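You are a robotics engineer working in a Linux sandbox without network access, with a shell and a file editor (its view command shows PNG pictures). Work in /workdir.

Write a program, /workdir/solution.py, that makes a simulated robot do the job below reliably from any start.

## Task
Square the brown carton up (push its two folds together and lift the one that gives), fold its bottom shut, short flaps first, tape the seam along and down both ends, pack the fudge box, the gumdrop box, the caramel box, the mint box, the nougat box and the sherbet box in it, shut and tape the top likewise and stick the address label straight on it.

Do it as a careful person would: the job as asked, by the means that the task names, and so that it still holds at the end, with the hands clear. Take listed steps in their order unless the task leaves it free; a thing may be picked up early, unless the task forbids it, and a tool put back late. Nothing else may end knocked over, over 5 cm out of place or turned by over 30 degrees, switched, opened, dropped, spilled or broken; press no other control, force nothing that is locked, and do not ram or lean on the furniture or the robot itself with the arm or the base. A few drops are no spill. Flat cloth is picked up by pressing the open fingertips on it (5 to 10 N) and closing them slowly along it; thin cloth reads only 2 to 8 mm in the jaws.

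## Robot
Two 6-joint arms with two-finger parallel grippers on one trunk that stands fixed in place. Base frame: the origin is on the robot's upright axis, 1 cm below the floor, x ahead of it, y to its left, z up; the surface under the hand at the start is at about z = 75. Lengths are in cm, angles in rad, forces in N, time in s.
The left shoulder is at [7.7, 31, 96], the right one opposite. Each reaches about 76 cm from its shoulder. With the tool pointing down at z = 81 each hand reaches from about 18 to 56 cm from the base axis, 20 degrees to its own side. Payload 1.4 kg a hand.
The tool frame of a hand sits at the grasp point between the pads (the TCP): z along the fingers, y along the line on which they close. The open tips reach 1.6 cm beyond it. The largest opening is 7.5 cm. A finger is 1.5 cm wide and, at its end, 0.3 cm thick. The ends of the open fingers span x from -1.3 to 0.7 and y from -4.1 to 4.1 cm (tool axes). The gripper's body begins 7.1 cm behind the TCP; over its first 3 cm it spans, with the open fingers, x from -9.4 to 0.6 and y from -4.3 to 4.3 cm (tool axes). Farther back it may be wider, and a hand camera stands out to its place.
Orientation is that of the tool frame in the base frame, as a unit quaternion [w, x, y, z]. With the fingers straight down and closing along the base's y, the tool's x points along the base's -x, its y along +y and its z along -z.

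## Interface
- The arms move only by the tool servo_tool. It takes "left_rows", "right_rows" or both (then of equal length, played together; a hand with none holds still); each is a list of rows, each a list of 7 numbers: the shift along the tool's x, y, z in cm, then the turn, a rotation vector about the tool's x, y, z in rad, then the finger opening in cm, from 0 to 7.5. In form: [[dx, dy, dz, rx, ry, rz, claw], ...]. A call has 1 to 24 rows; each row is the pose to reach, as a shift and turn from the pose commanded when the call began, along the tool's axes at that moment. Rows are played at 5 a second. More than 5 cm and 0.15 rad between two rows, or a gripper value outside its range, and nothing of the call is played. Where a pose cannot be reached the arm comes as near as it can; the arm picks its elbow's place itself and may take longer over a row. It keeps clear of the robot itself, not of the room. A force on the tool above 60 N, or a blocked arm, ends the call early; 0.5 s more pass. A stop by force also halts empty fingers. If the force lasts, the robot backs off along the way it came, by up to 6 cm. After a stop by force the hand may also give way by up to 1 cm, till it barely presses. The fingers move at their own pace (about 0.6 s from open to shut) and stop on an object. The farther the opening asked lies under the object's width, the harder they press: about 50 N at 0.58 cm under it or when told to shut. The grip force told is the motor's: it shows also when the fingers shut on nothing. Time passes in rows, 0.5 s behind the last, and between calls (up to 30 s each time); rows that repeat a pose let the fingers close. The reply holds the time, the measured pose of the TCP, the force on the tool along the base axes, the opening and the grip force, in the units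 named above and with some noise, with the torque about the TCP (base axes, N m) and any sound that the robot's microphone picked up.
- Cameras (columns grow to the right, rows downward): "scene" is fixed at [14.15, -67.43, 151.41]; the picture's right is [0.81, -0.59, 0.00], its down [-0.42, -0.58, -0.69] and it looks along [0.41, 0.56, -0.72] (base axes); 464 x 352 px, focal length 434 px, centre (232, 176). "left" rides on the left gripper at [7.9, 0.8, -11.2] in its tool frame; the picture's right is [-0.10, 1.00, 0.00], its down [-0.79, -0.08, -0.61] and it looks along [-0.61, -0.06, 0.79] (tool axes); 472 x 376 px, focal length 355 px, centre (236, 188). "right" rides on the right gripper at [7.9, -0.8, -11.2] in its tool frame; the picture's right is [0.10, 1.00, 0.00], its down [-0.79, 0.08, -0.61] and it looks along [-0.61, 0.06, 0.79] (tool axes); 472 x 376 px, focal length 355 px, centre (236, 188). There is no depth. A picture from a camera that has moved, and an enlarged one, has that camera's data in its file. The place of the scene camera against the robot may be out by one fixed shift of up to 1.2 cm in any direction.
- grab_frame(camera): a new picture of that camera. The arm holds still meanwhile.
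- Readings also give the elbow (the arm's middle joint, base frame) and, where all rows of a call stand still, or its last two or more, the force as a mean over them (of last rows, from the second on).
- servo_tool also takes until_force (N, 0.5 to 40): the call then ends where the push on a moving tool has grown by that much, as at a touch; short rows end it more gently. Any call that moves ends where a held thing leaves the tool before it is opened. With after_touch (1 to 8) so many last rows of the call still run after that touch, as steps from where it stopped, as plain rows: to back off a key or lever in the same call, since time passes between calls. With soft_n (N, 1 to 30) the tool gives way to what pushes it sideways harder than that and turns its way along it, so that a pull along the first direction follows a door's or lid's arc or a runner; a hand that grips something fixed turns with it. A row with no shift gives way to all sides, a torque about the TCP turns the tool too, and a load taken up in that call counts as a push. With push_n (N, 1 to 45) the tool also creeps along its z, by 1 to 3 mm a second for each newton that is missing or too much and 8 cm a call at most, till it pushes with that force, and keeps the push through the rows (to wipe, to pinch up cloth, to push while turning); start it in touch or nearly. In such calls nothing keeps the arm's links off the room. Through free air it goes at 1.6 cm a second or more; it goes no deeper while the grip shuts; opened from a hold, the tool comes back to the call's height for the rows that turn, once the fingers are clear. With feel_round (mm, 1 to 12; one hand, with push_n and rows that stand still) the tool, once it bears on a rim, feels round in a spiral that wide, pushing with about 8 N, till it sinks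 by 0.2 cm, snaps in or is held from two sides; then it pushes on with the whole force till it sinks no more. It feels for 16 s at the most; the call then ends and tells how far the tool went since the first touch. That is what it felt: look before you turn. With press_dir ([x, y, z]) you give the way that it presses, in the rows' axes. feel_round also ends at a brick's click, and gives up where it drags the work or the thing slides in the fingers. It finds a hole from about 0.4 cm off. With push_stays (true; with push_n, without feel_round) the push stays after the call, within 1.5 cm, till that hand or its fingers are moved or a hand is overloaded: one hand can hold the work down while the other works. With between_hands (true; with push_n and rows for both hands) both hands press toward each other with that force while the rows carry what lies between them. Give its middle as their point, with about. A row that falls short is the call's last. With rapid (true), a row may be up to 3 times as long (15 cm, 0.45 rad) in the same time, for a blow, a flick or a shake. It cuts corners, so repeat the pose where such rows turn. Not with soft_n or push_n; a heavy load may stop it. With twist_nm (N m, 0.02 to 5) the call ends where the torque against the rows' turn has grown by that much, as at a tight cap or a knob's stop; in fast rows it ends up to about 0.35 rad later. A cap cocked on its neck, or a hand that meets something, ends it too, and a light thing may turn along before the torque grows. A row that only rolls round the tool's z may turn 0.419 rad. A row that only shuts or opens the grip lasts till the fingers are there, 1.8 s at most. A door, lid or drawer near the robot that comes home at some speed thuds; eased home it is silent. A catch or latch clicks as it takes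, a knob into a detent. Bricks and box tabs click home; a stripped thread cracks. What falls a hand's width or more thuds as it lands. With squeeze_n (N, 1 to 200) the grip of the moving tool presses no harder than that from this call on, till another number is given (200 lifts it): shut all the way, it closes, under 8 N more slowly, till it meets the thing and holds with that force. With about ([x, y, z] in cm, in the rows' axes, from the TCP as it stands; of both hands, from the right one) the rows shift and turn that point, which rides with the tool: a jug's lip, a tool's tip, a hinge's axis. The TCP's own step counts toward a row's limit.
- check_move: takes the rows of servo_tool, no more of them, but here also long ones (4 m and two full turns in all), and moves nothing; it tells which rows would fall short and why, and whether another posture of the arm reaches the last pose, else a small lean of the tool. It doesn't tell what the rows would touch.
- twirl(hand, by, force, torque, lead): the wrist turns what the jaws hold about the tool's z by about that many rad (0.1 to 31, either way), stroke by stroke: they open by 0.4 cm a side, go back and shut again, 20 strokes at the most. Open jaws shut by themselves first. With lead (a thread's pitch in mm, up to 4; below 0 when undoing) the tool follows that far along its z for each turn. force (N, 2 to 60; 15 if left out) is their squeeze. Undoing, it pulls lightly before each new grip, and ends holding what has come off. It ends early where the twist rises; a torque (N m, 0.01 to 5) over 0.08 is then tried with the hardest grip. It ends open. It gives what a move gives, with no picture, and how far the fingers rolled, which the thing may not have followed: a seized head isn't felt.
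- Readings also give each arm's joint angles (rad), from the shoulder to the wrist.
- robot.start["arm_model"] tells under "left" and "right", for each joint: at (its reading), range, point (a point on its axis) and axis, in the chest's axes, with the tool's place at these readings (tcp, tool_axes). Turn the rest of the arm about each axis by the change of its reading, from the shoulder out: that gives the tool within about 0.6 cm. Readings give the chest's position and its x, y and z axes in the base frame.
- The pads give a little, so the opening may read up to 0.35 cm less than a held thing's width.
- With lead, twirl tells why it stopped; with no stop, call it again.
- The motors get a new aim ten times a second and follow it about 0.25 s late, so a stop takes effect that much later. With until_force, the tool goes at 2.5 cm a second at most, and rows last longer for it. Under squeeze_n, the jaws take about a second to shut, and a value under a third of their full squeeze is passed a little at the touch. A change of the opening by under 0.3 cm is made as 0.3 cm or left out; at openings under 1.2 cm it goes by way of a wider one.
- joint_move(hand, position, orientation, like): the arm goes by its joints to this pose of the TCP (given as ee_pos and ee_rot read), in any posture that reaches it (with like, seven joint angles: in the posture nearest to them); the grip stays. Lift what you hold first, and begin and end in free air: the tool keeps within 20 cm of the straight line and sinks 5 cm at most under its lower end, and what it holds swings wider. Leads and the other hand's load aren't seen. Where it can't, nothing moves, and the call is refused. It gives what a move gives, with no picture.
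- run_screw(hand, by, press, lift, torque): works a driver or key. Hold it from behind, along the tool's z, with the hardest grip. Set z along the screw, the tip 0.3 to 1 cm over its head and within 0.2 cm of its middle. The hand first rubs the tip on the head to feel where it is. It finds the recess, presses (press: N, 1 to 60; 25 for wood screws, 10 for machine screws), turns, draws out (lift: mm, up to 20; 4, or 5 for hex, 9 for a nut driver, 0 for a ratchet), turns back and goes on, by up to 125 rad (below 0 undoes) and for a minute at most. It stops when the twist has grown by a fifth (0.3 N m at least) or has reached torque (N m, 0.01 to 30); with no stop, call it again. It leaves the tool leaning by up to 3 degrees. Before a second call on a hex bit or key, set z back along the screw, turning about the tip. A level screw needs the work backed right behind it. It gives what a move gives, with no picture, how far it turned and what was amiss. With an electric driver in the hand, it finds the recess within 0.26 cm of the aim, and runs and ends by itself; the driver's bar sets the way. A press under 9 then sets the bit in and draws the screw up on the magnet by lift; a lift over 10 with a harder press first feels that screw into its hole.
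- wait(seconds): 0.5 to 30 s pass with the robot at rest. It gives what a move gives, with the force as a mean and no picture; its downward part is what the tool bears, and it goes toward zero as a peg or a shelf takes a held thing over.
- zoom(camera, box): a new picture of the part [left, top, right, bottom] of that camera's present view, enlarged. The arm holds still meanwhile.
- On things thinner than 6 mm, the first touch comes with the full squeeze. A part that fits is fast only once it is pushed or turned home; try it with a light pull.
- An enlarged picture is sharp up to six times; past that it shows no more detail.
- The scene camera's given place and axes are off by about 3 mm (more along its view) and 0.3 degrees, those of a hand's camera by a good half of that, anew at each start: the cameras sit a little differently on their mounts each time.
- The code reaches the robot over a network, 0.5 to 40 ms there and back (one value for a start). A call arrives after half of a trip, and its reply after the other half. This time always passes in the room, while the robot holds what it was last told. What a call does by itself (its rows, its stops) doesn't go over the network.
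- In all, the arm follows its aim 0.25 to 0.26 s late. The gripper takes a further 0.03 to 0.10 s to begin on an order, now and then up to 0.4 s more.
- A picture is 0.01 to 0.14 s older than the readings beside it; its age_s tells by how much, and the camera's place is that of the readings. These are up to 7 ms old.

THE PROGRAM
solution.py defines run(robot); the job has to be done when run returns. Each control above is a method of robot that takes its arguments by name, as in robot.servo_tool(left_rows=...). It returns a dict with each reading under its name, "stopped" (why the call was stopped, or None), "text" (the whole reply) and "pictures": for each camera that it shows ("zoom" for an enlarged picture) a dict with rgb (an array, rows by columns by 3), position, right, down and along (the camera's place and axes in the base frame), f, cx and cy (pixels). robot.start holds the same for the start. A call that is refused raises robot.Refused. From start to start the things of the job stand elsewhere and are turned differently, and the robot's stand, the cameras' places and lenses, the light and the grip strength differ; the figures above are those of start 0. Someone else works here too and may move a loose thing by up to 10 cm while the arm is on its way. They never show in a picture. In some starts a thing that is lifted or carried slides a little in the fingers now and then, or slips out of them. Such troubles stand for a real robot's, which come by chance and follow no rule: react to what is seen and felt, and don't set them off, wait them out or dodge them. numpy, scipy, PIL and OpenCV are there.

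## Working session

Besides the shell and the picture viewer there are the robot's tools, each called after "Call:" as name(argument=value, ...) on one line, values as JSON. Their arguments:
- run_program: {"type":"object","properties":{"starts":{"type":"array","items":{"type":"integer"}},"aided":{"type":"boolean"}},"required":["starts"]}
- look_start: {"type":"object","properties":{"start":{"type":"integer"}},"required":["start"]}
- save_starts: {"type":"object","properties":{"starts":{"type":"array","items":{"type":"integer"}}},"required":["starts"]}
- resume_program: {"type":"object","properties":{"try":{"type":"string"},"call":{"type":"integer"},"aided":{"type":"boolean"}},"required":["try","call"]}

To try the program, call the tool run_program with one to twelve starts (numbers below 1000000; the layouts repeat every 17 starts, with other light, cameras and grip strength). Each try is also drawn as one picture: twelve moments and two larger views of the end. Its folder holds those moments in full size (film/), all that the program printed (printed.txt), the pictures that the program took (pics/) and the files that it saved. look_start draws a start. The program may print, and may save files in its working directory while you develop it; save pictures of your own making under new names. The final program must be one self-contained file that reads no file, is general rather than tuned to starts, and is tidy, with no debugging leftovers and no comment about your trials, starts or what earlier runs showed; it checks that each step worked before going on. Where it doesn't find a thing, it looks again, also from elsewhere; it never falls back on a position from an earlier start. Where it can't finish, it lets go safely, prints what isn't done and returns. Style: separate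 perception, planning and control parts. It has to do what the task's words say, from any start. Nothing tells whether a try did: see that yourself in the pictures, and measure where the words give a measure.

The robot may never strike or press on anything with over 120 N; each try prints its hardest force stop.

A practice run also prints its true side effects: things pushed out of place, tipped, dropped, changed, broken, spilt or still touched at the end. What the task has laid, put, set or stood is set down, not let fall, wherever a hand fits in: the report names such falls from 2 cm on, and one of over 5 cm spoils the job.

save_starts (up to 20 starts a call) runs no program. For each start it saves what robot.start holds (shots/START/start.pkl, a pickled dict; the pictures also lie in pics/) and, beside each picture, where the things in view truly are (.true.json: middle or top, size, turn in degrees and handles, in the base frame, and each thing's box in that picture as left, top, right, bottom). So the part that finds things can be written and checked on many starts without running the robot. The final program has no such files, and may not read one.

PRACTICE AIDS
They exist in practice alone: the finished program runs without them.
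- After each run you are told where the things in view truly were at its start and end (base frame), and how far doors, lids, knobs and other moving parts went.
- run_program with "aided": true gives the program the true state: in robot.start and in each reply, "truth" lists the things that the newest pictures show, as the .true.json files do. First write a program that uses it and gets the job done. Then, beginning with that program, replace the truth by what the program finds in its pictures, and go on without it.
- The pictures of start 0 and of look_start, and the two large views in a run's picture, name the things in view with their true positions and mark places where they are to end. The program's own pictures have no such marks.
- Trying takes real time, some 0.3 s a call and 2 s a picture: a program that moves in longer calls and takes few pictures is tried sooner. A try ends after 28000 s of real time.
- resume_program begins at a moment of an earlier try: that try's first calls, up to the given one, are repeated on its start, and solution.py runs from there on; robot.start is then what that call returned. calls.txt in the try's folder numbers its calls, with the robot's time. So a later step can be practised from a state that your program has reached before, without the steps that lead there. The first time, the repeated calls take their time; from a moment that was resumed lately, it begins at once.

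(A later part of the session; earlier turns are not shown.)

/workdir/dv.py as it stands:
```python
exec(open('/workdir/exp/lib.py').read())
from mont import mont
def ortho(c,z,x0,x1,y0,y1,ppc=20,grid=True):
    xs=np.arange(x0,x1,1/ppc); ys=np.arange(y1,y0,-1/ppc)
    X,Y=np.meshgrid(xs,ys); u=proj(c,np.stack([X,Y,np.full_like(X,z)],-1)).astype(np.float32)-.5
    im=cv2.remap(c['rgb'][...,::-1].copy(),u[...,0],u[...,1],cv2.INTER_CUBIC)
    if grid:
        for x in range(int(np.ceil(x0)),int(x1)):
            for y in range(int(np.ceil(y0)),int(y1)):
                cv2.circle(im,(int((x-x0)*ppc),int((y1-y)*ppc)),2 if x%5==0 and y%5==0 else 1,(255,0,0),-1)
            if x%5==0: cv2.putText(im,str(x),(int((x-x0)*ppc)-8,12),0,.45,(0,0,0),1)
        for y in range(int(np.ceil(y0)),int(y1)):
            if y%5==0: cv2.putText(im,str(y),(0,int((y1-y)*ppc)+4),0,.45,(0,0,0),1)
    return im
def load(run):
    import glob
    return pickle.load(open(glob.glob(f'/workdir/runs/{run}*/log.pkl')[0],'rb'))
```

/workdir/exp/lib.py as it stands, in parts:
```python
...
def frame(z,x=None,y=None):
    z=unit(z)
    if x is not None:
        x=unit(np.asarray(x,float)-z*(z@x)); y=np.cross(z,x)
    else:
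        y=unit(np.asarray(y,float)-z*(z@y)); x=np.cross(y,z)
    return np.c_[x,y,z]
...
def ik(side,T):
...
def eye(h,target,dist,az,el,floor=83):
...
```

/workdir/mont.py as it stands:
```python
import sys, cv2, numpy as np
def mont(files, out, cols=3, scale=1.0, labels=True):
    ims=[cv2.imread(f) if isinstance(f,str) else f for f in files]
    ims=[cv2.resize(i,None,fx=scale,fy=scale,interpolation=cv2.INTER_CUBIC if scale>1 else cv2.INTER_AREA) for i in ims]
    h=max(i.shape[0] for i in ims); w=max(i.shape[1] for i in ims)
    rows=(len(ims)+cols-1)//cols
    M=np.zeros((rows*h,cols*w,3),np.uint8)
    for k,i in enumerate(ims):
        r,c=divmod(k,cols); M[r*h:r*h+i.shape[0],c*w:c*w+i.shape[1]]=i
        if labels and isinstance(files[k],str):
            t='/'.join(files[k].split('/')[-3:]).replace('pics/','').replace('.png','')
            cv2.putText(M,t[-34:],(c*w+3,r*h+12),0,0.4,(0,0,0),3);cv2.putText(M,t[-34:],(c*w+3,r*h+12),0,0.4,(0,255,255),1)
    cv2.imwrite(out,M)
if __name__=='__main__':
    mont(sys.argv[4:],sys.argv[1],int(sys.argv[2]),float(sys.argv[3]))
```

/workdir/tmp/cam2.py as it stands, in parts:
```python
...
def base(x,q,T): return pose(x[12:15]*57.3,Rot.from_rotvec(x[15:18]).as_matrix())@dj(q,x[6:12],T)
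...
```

View /workdir/tmp/lay.png

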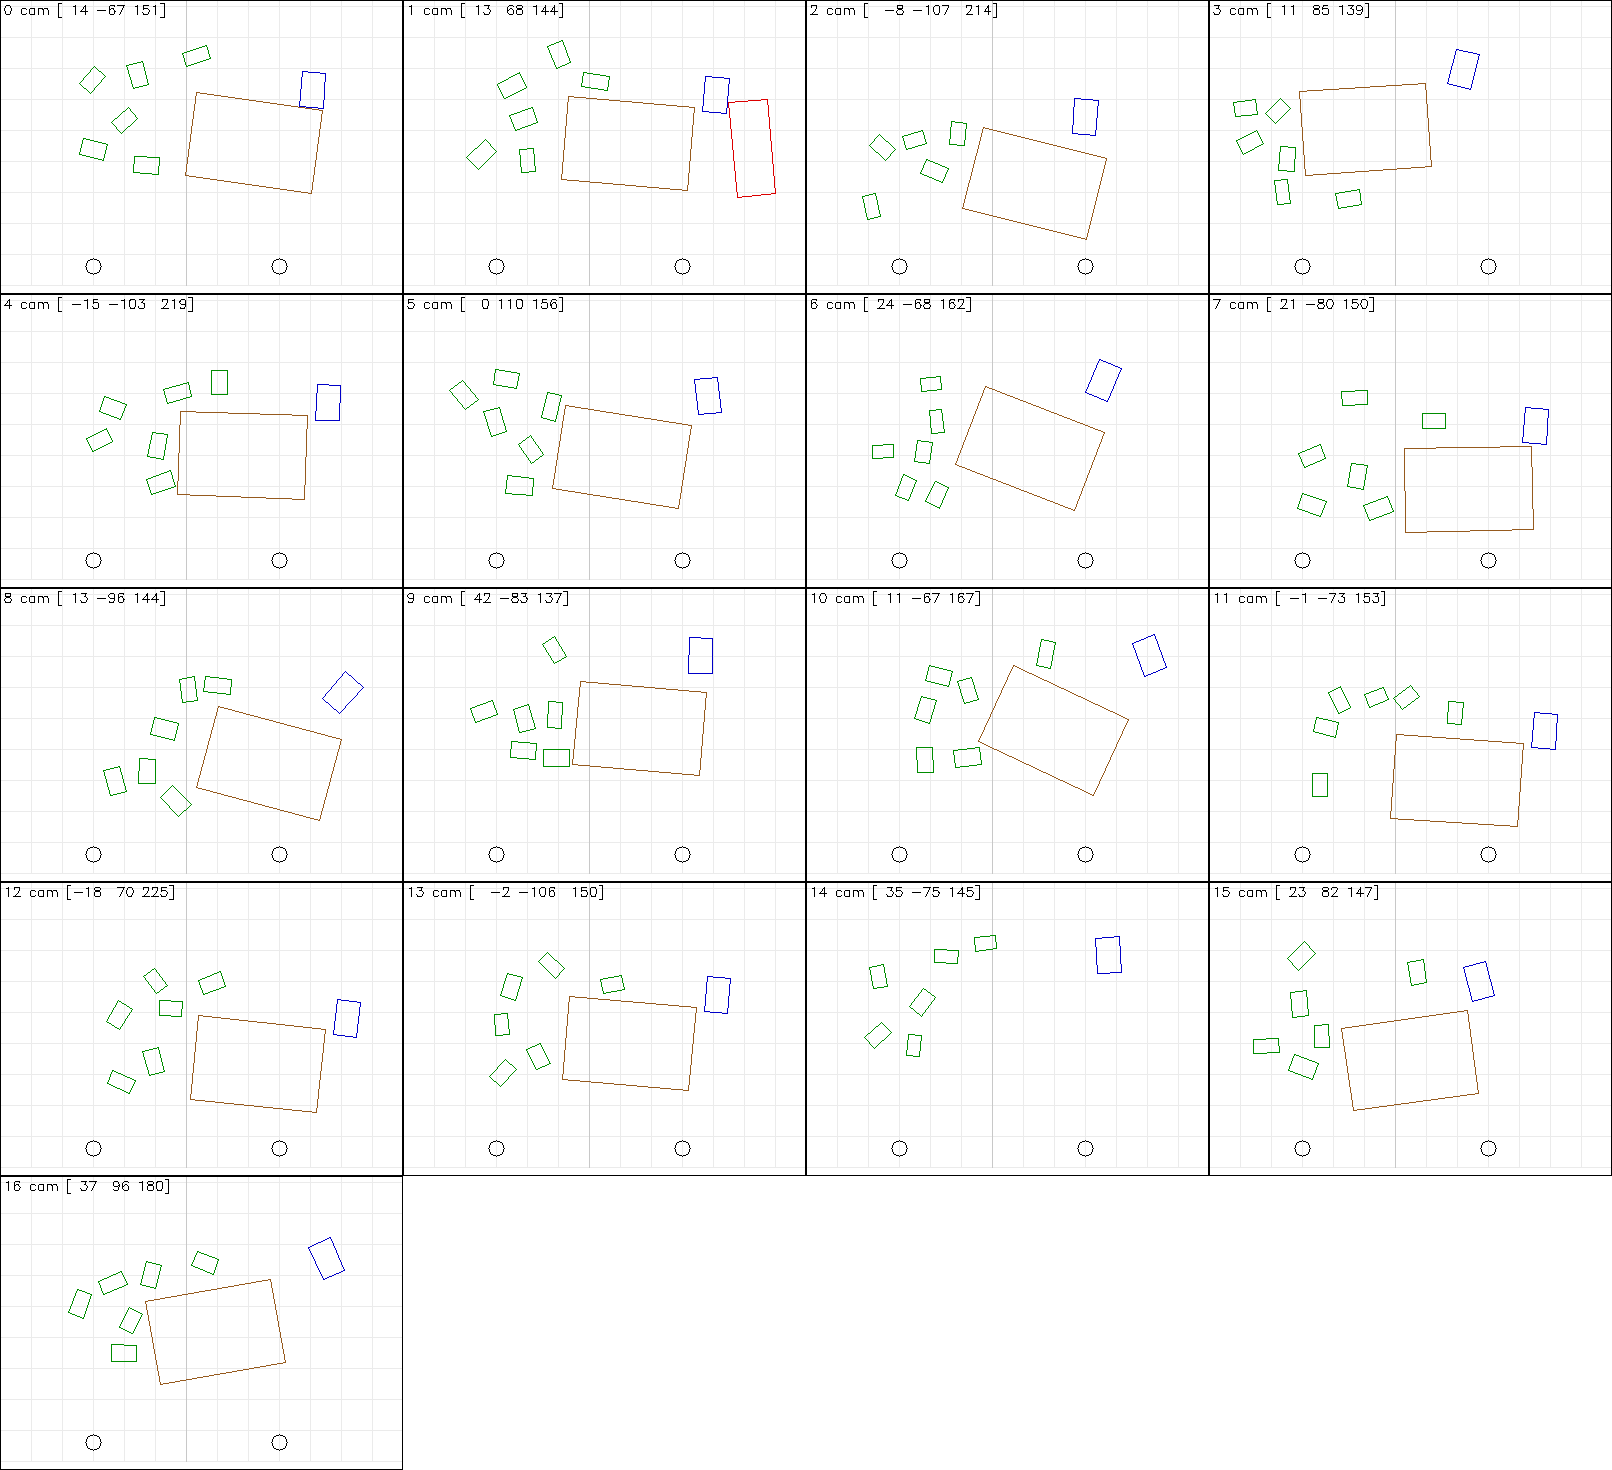

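```bash
cd /workdir; PYTHONPATH=$PYTHONPATH:. python3 tmp/cam2.py left | tail -9; cat > tmp/v3.py <<'E'
from dv import *
L=[l for l in load('039') if 'cmd' in l]
for l in L[:16]:
    qc=ik('left',l['cmd'])[0]; qm=ik('left',l['T']['left'])[0]
    print(np.degrees(qc).round(0),np.degrees(qm-qc).round(1),(l['T']['left'][:3,3]-l['cmd'][:3,3]).round(1))
E
PYTHONPATH=$PYTHONPATH:. python3 tmp/v3.py; head -c 600 runs/030_start13/calls.txt; tail -3 runs/030_start13/calls.txt; python3 -c "
import cv2,scipy,numpy,sys;print(cv2.__version__,scipy.__version__,numpy.__version__,sys.version)"
```

```text
[-28.  45.  85.  70. -36. -22.] fk-T [-0.02  0.04  0.01] [ 0.  -0.1  0. ] r [ 0.6  2.4 -0.2] p [0.4 0.6 0.4]
[-34.  13. 121.  45. -25. -31.] fk-T [-0.02  0.02 -0.01] [-0.1 -0.1  0. ] r [ 0.5  2.1 -0.1] p [-0.2  0.8  0.1]
[ 19.  41.  96.  56.  49. -38.] fk-T [-0.01  0.02  0.01] [-0.1  0.1  0. ] r [ 0.6  1.5 -0.9] p [ 0.2 -0.6 -0. ]
[ -6.   3. 114.  51.  -9.  42.] fk-T [ 0.02 -0.01  0.02] [-0.  -0.1 -0. ] r [ 0.2  2.4 -0.2] p [ 0.   0.3 -0.2]
[-27.  53.  69.  68. -45.  58.] fk-T [-0.    0.05 -0.01] [-0.  0.  0.] r [-0.6  2.3 -0.1] p [0.4 0.8 0.4]
joint rms p [0.24 0.29 0.18] r [0.41 0.39 0.32] [-0.24 -0.05  0.7 ] [-0.22  0.04  0.   -0.01  1.24 -3.14  4.28 -0.42  0.22]
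rot about tcp rms p [0.23 0.26 0.25] r [0.37 0.37 0.32] [-0.21 -0.05  0.69] [-0.08  0.04  0.   -0.45  0.81  0.81  0.81 -0.45 -0.14  5.4   8.63 29.12]
joint+base rms p [0.15 0.14 0.13] r [0.38 0.36 0.31] [-0.12 -0.1   0.11] [-0.1   0.04  0.01  0.31 -0.19  0.84  1.77 -0.67 -0.03  0.79 -0.22  0.39 -0.27  0.04 -0.68]
joint+grav rms p [0.21 0.25 0.16] r [0.43 0.41 0.3 ] [-0.21 -0.04  0.68] [-0.19  0.06  0.   -0.01  2.02 -3.27  4.25 -0.43  0.22 -0.44  0.06  1.38 -0.01]
[-30.  -2. 142.  11. -51.  95.] [ 0.2  0.5 -0.6  0.8  0.6 -0.6] [ 0.1 -0.  -0.2]
[ 10.  27. 103.  40.  14.  87.] [-0.1 -0.8  0.6 -0.2 -0.3  0.6] [-0.1 -0.   0.3]
[ 15.  29.  98.  52.  42. -90.] [-0.4 -0.5  0.5 -0.5 -0.7  0.4] [-0.1 -0.2 -0. ]
[  1.  32.  95.  38.  30. -99.] [ 0.2 -0.7  0.9 -0.2  0.3  0.1] [-0.3  0.1  0.2]
[  3.  29. 102.  41.  25. -74.] [-0.3  1.3 -0.5 -0.4  0.7 -0.2] [ 0.2 -0.4 -0.5]
[-18.  32.  80.  64.   0. -88.] [ 0.3 -0.6  0.6 -0.5  0.4  0.3] [0.  0.1 0.2]
[  0.  24. 109.  28.  -9.  93.] [-0.6  0.8 -0.3  0.4  0.2 -0.5] [-0.1 -0.5 -0.5]
[-29.  46.  83.  72. -37. -23.] [ 0.4 -1.   1.2 -1.1  0.7  0.8] [-0.1  0.2  0. ]
[-35.  12. 121.  45. -24. -31.] [ 0.3  0.7 -0.4  0.2 -0.4  0.6] [ 0.2  0.2 -0.1]
[ 20.  41.  95.  57.  50. -38.] [-0.4 -0.7  0.5 -0.5 -0.7  0.3] [-0.1 -0.2  0. ]
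[ -6.   3. 115.  51.  -9.  42.] [ 0.2  1.  -0.7  0.7  0.5 -0.7] [-0.  -0.1 -0.2]
[-27.  53.  68.  68. -46.  59.] [ 0.1 -0.7  0.2  0.   0.7 -0.4] [-0.1  0.   0.3]
[-14.  12. 114.  44. -11.   9.] [-0.2  0.8 -0.6  0.6 -0.5  0.7] [ 0.1  0.1 -0.1]
[-20.  11. 120.  39. -29.  19.] [ 0.3  0.8 -0.3  0.2  0.6 -0.4] [-0.  -0.  -0.3]
[-18.  35.  88.  61. -19.  -2.] [-0.4 -0.8  0.6 -0.3 -0.6  0.4] [-0.  -0.   0.3]
[-16.   6. 132.  23.   0. -46.] [-0.1  0.6 -0.5  0.5 -0.2  0.7] [ 0.   0.  -0.1]
1 1.1 s servo_tool
2 2.2 s joint_move
3 3.4 s joint_move
4 5.0 s servo_tool
5 6.1 s servo_tool
6 7.1 s servo_tool
7 8.0 s servo_tool
8 9.0 s servo_tool
9 9.9 s servo_tool
10 10.9 s servo_tool
11 11.8 s servo_tool
12 12.8 s servo_tool
13 14.7 s servo_tool
14 14.8 s zoom
15 15.7 s servo_tool
16 16.7 s servo_tool
17 17.6 s servo_tool
18 18.6 s servo_tool
19 19.5 s servo_tool
20 20.7 s servo_tool
21 20.7 s zoom
22 21.9 s servo_tool
23 23.0 s joint_move
24 23.1 s grab_frame
25 25.6 s servo_tool
26 31.2 s wait
27 34.5 s servo_tool
28 35.9 s servo_tool
29 37.3 s joint_move
30 37.3 s grab_frame
31 38.174 287.1 s servo_tool
175 290.5 s servo_tool
176 290.6 s zoom
4.12.0 1.16.1 2.3.5 3.13.15 (main, Aug  5 2026, 12:25:43) [GCC 15.3.0]
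```

```bash
mkdir -p /workdir/src; cd /workdir
cat > src/a_geometry.py <<'E'
"""Erect a carton, tape its bottom, pack six boxes, tape its top and label it.

Parts: geometry, models (arms and things), perception, planning, control, and the job's steps.
Lengths are in cm and forces in N. Joint angles are in rad, all other angles in degrees.
"""
import itertools
from dataclasses import dataclass, field, replace

import cv2
import numpy as np
from scipy.optimize import least_squares
from scipy.spatial.transform import Rotation

# =============================================================================================
# Geometry. Poses are 4x4 matrices; most helpers also take stacks of their arguments.
# =============================================================================================

X, Y, UP = np.eye(3)


def sin(degrees):
    return np.sin(np.radians(degrees))


def cos(degrees):
    return np.cos(np.radians(degrees))


def bearing(vector):
    return np.degrees(np.arctan2(vector[1], vector[0]))


def wrap(degrees, period=360):
    return (degrees + period / 2) % period - period / 2


def norm(vector):
    return np.linalg.norm(vector, axis=-1)


def unit(vector):
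    vector = np.asarray(vector, float)
    return vector / np.maximum(norm(vector), 1e-9)[..., None]


def spin(axis, radians):
    """Rotation about the coordinate axis 0, 1 or 2."""
    i, j = (axis + 1) % 3, (axis + 2) % 3
    c, s = np.cos(radians), np.sin(radians)
    matrix = np.zeros(np.shape(radians) + (3, 3))
    matrix[..., axis, axis] = 1
    matrix[..., i, i], matrix[..., i, j], matrix[..., j, i], matrix[..., j, j] = c, -s, s, c
    return matrix


def pose(place=(0, 0, 0), axes=np.eye(3)):
    place = np.asarray(place, float)
    matrix = np.zeros(np.broadcast_shapes(place.shape[:-1], axes.shape[:-2]) + (4, 4))
    matrix[..., :3, :3], matrix[..., :3, 3], matrix[..., 3, 3] = axes, place, 1
    return matrix


def vec(x, y, z):
    return np.stack(np.broadcast_arrays(x, y, z), -1).astype(float)


def shift(x=0, y=0, z=0):
    return pose(vec(x, y, z))


def rot_x(degrees):
    return pose(axes=spin(0, np.radians(degrees)))


def rot_y(degrees):
    return pose(axes=spin(1, np.radians(degrees)))


def rot_z(degrees):
    return pose(axes=spin(2, np.radians(degrees)))


def twist(values):
    """Pose from a shift and a rotation vector."""
    return pose(values[:3], Rotation.from_rotvec(values[3:], degrees=True).as_matrix())


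def place_of(matrix):
    return matrix[..., :3, 3]


def inverse(matrix):
    axes = np.swapaxes(matrix[..., :3, :3], -1, -2)
    return pose(-(axes @ matrix[..., :3, 3:])[..., 0], axes)


def apply(matrix, points):
    """One point, or rows of points, taken from the pose's frame into its parent's."""
    points = np.asarray(points, float)
    if points.ndim == 1:
        return matrix[..., :3, :3] @ points + place_of(matrix)
    return points @ np.swapaxes(matrix[..., :3, :3], -1, -2) + matrix[..., None, :3, 3]


def turn_between(first, second):
    return Rotation.from_matrix(first[:3, :3].T @ second[:3, :3]).as_rotvec()


def blend(first, second, part):
    axes = first[:3, :3] @ Rotation.from_rotvec(part * turn_between(first, second)).as_matrix()
    return pose(place_of(first) + part * (place_of(second) - place_of(first)), axes)


def grid(*values):
    """Every combination of the values, as one flat array for each."""
    return [axis.ravel() for axis in np.meshgrid(*values, indexing='ij')]


CORNERS = np.array(list(itertools.product((-1., 1.), repeat=3)))
FACES = [[0, 1, 3, 2], [4, 6, 7, 5], [0, 4, 5, 1], [2, 3, 7, 6], [1, 5, 7, 3]]


@dataclass
class Block:
    """A cuboid: the pose of its middle and half its size."""
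    frame: np.ndarray
    half: np.ndarray

    def corners(self):
        return apply(self.frame, CORNERS * np.asarray(self.half)[..., None, :])

    def faces(self):
        """The four sides and the top."""
        return self.corners()[..., FACES, :]

    def distance(self, points):
        beyond = np.abs((points - place_of(self.frame)) @ self.frame[:3, :3]) - self.half
        return norm(np.maximum(beyond, 0)) + np.minimum(beyond.max(-1), 0)


class Trouble(Exception):
    """A step could not be planned or did not turn out as it should."""


E
cat > src/b_arm.py <<'E'
# =============================================================================================
# Model of the arms
# =============================================================================================

HANDS = ('left', 'right')
OTHER = {'left': 'right', 'right': 'left'}
SIDE = {'left': -1, 'right': 1}
JOINT_RANGE = np.array([[-2.58, -1.535, 0.035, -1.535, -1.535, -2.059],
                        [2.58, 2.059, 3.054, 1.535, 1.535, 2.059]])
STIFFNESS = np.array([8000, 8000, 8000, 1000, 1000, 1000.])     # N cm per rad
UPPER_ARM, FOREARM, WRIST_LINK, ELBOW_SET = 26.4, 25.22, 7.4, 0.24
WRIST_TO_TOOL = np.array([4.4, 0, 16.62])
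FINGERTIP = np.array([-0.3, 0, 1.6])
OPEN = 7.5
PEDESTAL = Block(shift(2, 0, 85), np.array([15.3, 50, 4]))

# Balls (x, y, z, radius) in the tool frame that cover the hand and one shut finger.
HAND_BALLS = np.array([[-4.4, 0, -14.5, 3.3], [-4.4, 0, -11.5, 3.3], [-7, 2.6, -8.8, 2.6],
                       [-7, -2.6, -8.8, 2.6], [-1.8, 2.6, -8.8, 2.6], [-1.8, -2.6, -8.8, 2.6],
                       [1.5, 0, -12.5, 1], [3.5, 0, -12.3, 1], [5.5, 0, -12, 1], [8.3, 0, -11.7, 2]])
FINGER_BALLS = np.array([[-4.5, 1, -5.3, 2], [-1.7, 1, -4, 2], [-1, 0.8, -2, 1.5],
                         [-0.5, 0.5, -0.3, 1], [-0.3, 0.3, 1, 0.7]])
LINK_RADIUS = 3.8


def fingertip_at(point, attitude):
    """Tool pose that has the fingertip at the point."""
    return pose(point, attitude[..., :3, :3]) @ pose(-FINGERTIP)


class Arm:
    """Kinematics of one arm, given the errors of its mount and of its joint readings."""

    def __init__(self, hand, mount_error=np.zeros(6), joint_error=np.zeros(6)):
        self.base = shift(6, -30 * SIDE[hand], 96) @ twist(mount_error)
        self.joint_error = np.radians(joint_error)

    def chain(self, joints):
        """Tool pose, and the points shoulder, elbow, wrist, hand root and wrist motor."""
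        q = np.moveaxis(joints + self.joint_error, -1, 0)
        swing = self.base[:3, :3] @ spin(2, q[0])
        shoulder = place_of(self.base) + 2 * swing[..., 0]
        elbow = shoulder + UPPER_ARM * (swing @ spin(1, q[1]))[..., 2]
        wrist = elbow + FOREARM * (swing @ spin(1, q[1] + q[2] - ELBOW_SET))[..., 2]
        link = swing @ spin(1, q[1] + q[2] + q[3])
        root = wrist + WRIST_LINK * link[..., 2]
        axes = link @ spin(0, q[4]) @ spin(2, q[5])
        return pose(root + axes @ WRIST_TO_TOOL, axes), (shoulder, elbow, wrist, root, root - 6.5 * link[..., 0])

    def tool(self, joints):
        return self.chain(joints)[0]

    def solve(self, tool):
        """Joint readings for a tool pose, and the margin to their limits (below 0: out of reach)."""
        local = inverse(self.base) @ tool
        root = apply(local, -WRIST_TO_TOOL)
        swing = np.arctan2(root[..., 1], root[..., 0])
        axes = spin(2, -swing) @ local[..., :3, :3]
        pitch = np.arctan2(axes[..., 0, 2], axes[..., 2, 2]) % (2 * np.pi)
        out = norm(root[..., :2]) - 2 - WRIST_LINK * np.sin(pitch)
        up = root[..., 2] - WRIST_LINK * np.cos(pitch)
        span = np.hypot(out, up)
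        bend = np.arccos(np.clip((span ** 2 - UPPER_ARM ** 2 - FOREARM ** 2) / (2 * UPPER_ARM * FOREARM), -1, 1))
        lean = np.arctan2(out, up) - np.arctan2(FOREARM * np.sin(bend), UPPER_ARM + FOREARM * np.cos(bend))
        joints = np.stack([swing, lean, bend + ELBOW_SET, pitch - lean - bend - ELBOW_SET,
                           -np.arcsin(np.clip(axes[..., 1, 2], -1, 1)),
                           np.arctan2(axes[..., 1, 0], axes[..., 1, 1])], -1) - self.joint_error
        margin = np.minimum(joints - JOINT_RANGE[0], JOINT_RANGE[1] - joints).min(-1)
        return joints, np.minimum(margin, (UPPER_ARM + FOREARM - span) / 10)

    def balls(self, joints, gap, load=None):
        """Middles and radii of balls that cover the load, arm and hand; the fingertips come last."""
        tool, (shoulder, elbow, wrist, root, motor) = self.chain(joints)
        parts = np.linspace(0.2, 1, 5)
        links = np.stack([shoulder + part * (elbow - shoulder) for part in parts[1:]]
                         + [elbow + part * (wrist - elbow) for part in parts] + [root, motor], -2)
        finger = FINGER_BALLS + [0, gap / 2, 0, 0]
        fingers = np.stack([finger, finger * [1, -1, 1, 1]], 1).reshape(-1, 4)
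        local = np.vstack(([] if load is None else [load]) + [HAND_BALLS, fingers])
        return (np.concatenate([links, apply(tool, local[:, :3])], -2),
                np.r_[np.full(links.shape[-2], LINK_RADIUS), local[:, 3]])

    def pressing(self, tool, force, point=FINGERTIP):
        """The pose to aim at so that the soft arm, stopped at `tool`, pushes with the force there."""
        joints = self.solve(tool)[0]
        nudged = apply(self.tool(joints + 1e-5 * np.eye(7, 6, -1)), point)
        return self.tool(joints + (nudged[1:] - nudged[0]) / 1e-5 @ force / STIFFNESS)


E
cat > tmp/col.py <<'E'
import pickle,json,glob,numpy as np,cv2
exec(open('src/a_geometry.py').read())
np.set_printoptions(precision=2,suppress=True,linewidth=150)
def proj(c,P):
    d=np.asarray(P,float)-c['position']; z=d@c['along']
    return np.stack([c['cx']+c['f']*(d@c['right'])/z,c['cy']+c['f']*(d@c['down'])/z],-1)
for s in list(range(14))+[17,18,20,35,1003,5000]:
    T={}
    for f in glob.glob(f'shots/{s}/pics/*.true.json'):
        for t in json.load(open(f))['things']: T[t['name']]=t
    st=pickle.load(open(f'shots/{s}/start.pkl','rb')); c=st['pictures']['scene']; t=T['brown carton']
    L=np.log(cv2.GaussianBlur(c['rgb'].astype(np.float32),(0,0),.8)+4); ch=np.dstack([L[...,0]-L[...,1],L[...,2]-L[...,1],L[...,1]])
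    F=pose(t['centre'])@rot_z(t['yaw']); g=lambda P:ch[tuple(np.clip(proj(c,apply(F,P)).astype(int),0,[463,351]).T[::-1])]
    a=g(vec(*grid(np.arange(-10,27),np.arange(-12,12),[.4]))); b=g(vec(*grid(np.arange(-25,27),np.arange(15,24),[0]))); w=np.median(ch.reshape(-1,3),0); tb=np.median(b,0)
    a=a[a[:,1]-tb[1]<-.2]
    print(s,'all',w,'table',tb,'carton',np.median(a,0)-tb,'sd',a.std(0), 'hand',np.median(np.log(st['pictures']['right']['rgb'][340:].reshape(-1,3)+4.)@[[1,0],[-1,-1],[0,1]],0))
E
python3 tmp/col.py
```

```text
0 all [-0.09 -0.07  5.09] table [-0.1  -0.03  5.24] carton [ 0.23 -0.31 -0.16] sd [0.01 0.01 0.1 ] hand [-0.04  0.03]
1 all [ 0.02 -0.05  5.02] table [ 0.02 -0.03  4.74] carton [ 0.16 -0.36  0.24] sd [0.01 0.04 0.23] hand [ 0.05 -0.04]
2 all [ 0.05 -0.09  4.78] table [ 0.04 -0.05  4.84] carton [ 0.23 -0.32  0.07] sd [0.01 0.01 0.11] hand [ 0.12 -0.06]
3 all [ 0.04 -0.14  4.87] table [ 0.03 -0.12  5.06] carton [ 0.19 -0.42 -0.12] sd [0.01 0.02 0.14] hand [ 0.04 -0.04]
4 all [ 0.02 -0.06  4.94] table [ 0.02 -0.03  4.98] carton [ 0.17 -0.31 -0.01] sd [0.01 0.02 0.14] hand [0.   0.04]
5 all [ 0.1  -0.05  4.94] table [ 0.1  -0.01  5.12] carton [ 0.18 -0.33 -0.11] sd [0.01 0.02 0.12] hand [ 0.   -0.09]
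6 all [-0.03 -0.06  4.89] table [-0.04 -0.04  4.93] carton [ 0.21 -0.25 -0.06] sd [0.01 0.01 0.11] hand [ 0.05 -0.07]
7 all [-0.   -0.06  5.01] table [-0.01 -0.05  5.23] carton [ 0.17 -0.31 -0.26] sd [0.01 0.01 0.08] hand [0.11 0.02]
8 all [-0.01 -0.14  4.96] table [-0.02 -0.11  5.14] carton [ 0.22 -0.32 -0.15] sd [0.01 0.01 0.07] hand [-0.07  0.02]
9 all [0.04 0.03 4.94] table [0.04 0.07 5.  ] carton [ 0.16 -0.34  0.07] sd [0.   0.01 0.08] hand [-0.06 -0.02]
10 all [ 0.09 -0.1   4.99] table [ 0.07 -0.09  4.98] carton [ 0.24 -0.28  0.11] sd [0.01 0.01 0.07] hand [ 0.02 -0.09]
11 all [0.   0.01 4.82] table [-0.    0.02  4.75] carton [ 0.19 -0.38  0.14] sd [0.01 0.02 0.1 ] hand [0.   0.06]
12 all [ 0.06 -0.08  4.89] table [ 0.05 -0.05  4.98] carton [ 0.23 -0.3   0.03] sd [0.01 0.02 0.15] hand [ 0.   -0.09]
13 all [ 0.11 -0.01  4.84] table [0.09 0.03 4.86] carton [ 0.2  -0.39 -0.02] sd [0.01 0.02 0.08] hand [ 0.03 -0.17]
17 all [ 0.02 -0.08  4.73] table [ 0.01 -0.07  4.76] carton [ 0.22 -0.33  0.14] sd [0.02 0.02 0.17] hand [-0.02 -0.04]
18 all [ 0.02 -0.01  5.06] table [0.01 0.02 5.36] carton [ 0.18 -0.32 -0.19] sd [0.01 0.03 0.19] hand [ 0.05 -0.13]
20 all [ 0.09 -0.05  4.96] table [ 0.09 -0.03  5.02] carton [ 0.19 -0.29  0.01] sd [0.01 0.02 0.12] hand [ 0.12 -0.08]
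35 all [ 0.08 -0.    5.02] table [0.07 0.02 5.21] carton [ 0.18 -0.28 -0.22] sd [0.01 0.01 0.11] hand [ 0.03 -0.03]
1003 all [-0.01 -0.1   5.09] table [-0.02 -0.09  5.25] carton [ 0.21 -0.39 -0.2 ] sd [0.01 0.02 0.13] hand [0. 0.]
5000 all [ 0.02 -0.21  5.  ] table [ 0.01 -0.2   5.09] carton [ 0.22 -0.31 -0.06] sd [0.01 0.02 0.07] hand [ 0.13 -0.13]
```

```bash
cd /workdir; cat > tmp/v4.py <<'E'
import pickle
S=pickle.load(open('runs/030_start13/m3.pkl','rb'))
for n,t in S['truth'].items(): print(n.replace('brown carton','bc'),{k:v for k,v in t.items() if k not in('name','box')})
import json,glob
print([[t['now'] for f in glob.glob(f'shots/{s}/pics/*scene.true.json') for t in json.load(open(f))['things'] if 'now' in t] for s in range(17)])
E
python3 tmp/v4.py | cut -c1-330
```

```text
bc {'centre': [30.5, -12.5, 86.7], 'size': [24.0, 10.1, 0.4], 'yaw': -61.0, 'tilt': 90, 'foot_top_z': [81.7, 91.8]}
fudge box {'centre': [58.2, 24.9, 74.7], 'size': [5.0, 7.7, 3.3], 'yaw': 73.0, 'tilt': 0, 'foot_top_z': [73.1, 76.4]}
bc inside {'top': [38.1, -8.4, 91.2], 'size': [22.8, 15.8], 'yaw': -61.0}
gumdrop box {'centre': [30.4, 27.7, 74.4], 'size': [4.8, 7.5, 2.7], 'yaw': 48.0, 'tilt': 0, 'foot_top_z': [73.1, 75.8]}
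caramel box {'centre': [35.7, 16.3, 74.6], 'size': [4.8, 7.2, 3.1], 'yaw': -63.0, 'tilt': 0, 'foot_top_z': [73.1, 76.2]}
mint box {'centre': [46.1, 28.1, 74.2], 'size': [4.3, 6.8, 2.1], 'yaw': 93.0, 'tilt': 0, 'foot_top_z': [73.1, 75.2]}
nougat box {'centre': [65.1, 12.2, 74.4], 'size': [4.2, 7.7, 2.7], 'yaw': 136.0, 'tilt': 0, 'foot_top_z': [73.1, 75.8]}
sherbet box {'centre': [58.8, -7.6, 74.5], 'size': [4.6, 7.0, 2.9], 'yaw': -169.0, 'tilt': 0, 'foot_top_z': [73.1, 76.0]}
address label {'centre': [55.5, -41.4, 80.6], 'size': [7.6, 11.4, 0.0], 'yaw': -95.0, 'tilt': 0, 'foot_top_z': [80.5, 80.7]}
bc left bottom flap {'centre': [34.3, -1.5, 91.2], 'handles': [[38.4, -3.3, 91.0]], 'moves': 'turns', 'axis': [0.88, 0.47, 0.0], 'pivot': [32.3, 2.3, 91.4], 'now': 92.8, 'shut_open': [90.0, 0.0]}
bc left wall {'centre': [32.3, 2.3, 86.7], 'moves': 'turns', 'axis': [0.0, 0.0, 1.0], 'pivot': [39.8, 6.2, 86.7], 'now': 89.6, 'shut_open': [90.0, 0.0]}
bc front bottom flap {'centre': [34.3, -10.5, 92.0], 'handles': [[35.4, -5.4, 92.2]], 'moves': 'turns', 'axis': [-0.48, 0.88, 0.0], 'pivot': [30.5, -12.5, 91.8], 'now': 86.7, 'shut_open': [90.0, 0.0]}
bc back bottom flap {'centre': [42.0, -6.3, 91.8], 'handles': [[40.8, -11.4, 91.7]], 'moves': 'turns', 'axis': [0.48, -0.88, 0.0], 'pivot': [45.8, -4.3, 91.8], 'now': 90.5, 'shut_open': [90.0, 0.0]}
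bc left top flap {'centre': [32.2, 2.3, 77.7], 'handles': [[32.2, 2.3, 74.3]], 'moves': 'turns', 'axis': [-0.88, -0.47, 0.0], 'pivot': [32.2, 2.3, 82.1], 'now': 0.1, 'shut_open': [90.0, 0.0]}
bc right bottom flap {'centre': [41.9, -15.3, 91.1], 'handles': [[37.9, -13.5, 90.9]], 'moves': 'turns', 'axis': [-0.88, -0.47, 0.0], 'pivot': [44.0, -19.1, 91.4], 'now': 93.6, 'shut_open': [90.0, 0.0]}
bc back wall {'centre': [45.8, -4.3, 86.7], 'moves': 'turns', 'axis': [0.0, 0.0, 1.0], 'pivot': [51.4, -14.9, 86.7], 'now': 90.4, 'shut_open': [90.0, 0.0]}
bc front top flap {'centre': [30.5, -12.5, 77.4], 'handles': [[30.5, -12.5, 73.9]], 'moves': 'turns', 'axis': [0.48, -0.88, 0.0], 'pivot': [30.5, -12.5, 81.7], 'now': 0.5, 'shut_open': [90.0, 0.0]}
bc right wall {'centre': [44.0, -19.1, 86.7], 'moves': 'turns', 'axis': [0.0, 0.0, 1.0], 'pivot': [36.4, -23.0, 86.7], 'now': 89.6, 'shut_open': [90.0, 0.0]}
bc right top flap {'centre': [44.0, -19.1, 77.7], 'handles': [[44.0, -19.1, 74.3]], 'moves': 'turns', 'axis': [0.88, 0.47, 0.0], 'pivot': [44.0, -19.1, 82.1], 'now': -0.1, 'shut_open': [90.0, 0.0]}
bc back top flap {'centre': [45.5, -4.4, 77.4], 'handles': [[45.4, -4.4, 73.9]], 'moves': 'turns', 'axis': [-0.48, 0.88, 0.0], 'pivot': [45.6, -4.3, 81.7], 'now': 1.5, 'shut_open': [90.0, 0.0]}
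label feeder {'centre': [58.1, -41.6, 76.8], 'size': [12.0, 11.8, 7.5], 'yaw': -95.0, 'tilt': 0, 'foot_top_z': [73.1, 80.6]}
red tape gun {'centre': [50.1, -30.9, 101.3], 'size': [30.7, 12.5, 5.8], 'yaw': 117.0, 'tilt': 90, 'foot_top_z': [85.1, 117.6], 'handles': [[50.1, -30.9, 110.9]]}
leaflet {'centre': [83.0, -6.6, 86.4], 'size': [42.0, 19.3, 26.5], 'yaw': -95.0, 'tilt': 0, 'foot_top_z': [73.1, 99.6]}
[[0.0, 0.0, 2.0, 0.0, -0.0, 178.0, 0.0], [0.0, 0.0, 2.0, 0.0, -0.0, 0.0], [0.0, 0.0, 2.0, 0.0, 178.0, 0.0, 0.0, 0.0], [0.0, -0.0, 0.0, 0.0, 178.0, 2.0, 0.0], [0.0, 178.0, 0.0, 0.0, 0.0, 2.0, 0.0], [0.0, 0.0, 0.0, 2.0, 178.0, 0.0, 0.0], [0.0, -0.0, 178.0, 0.0, 0.0, 2.0, 2.0], [2.0, 0.0, 0.0, 0.0, 0.0, 178.0, 0.0], [0.0, 178.0, 0.
```

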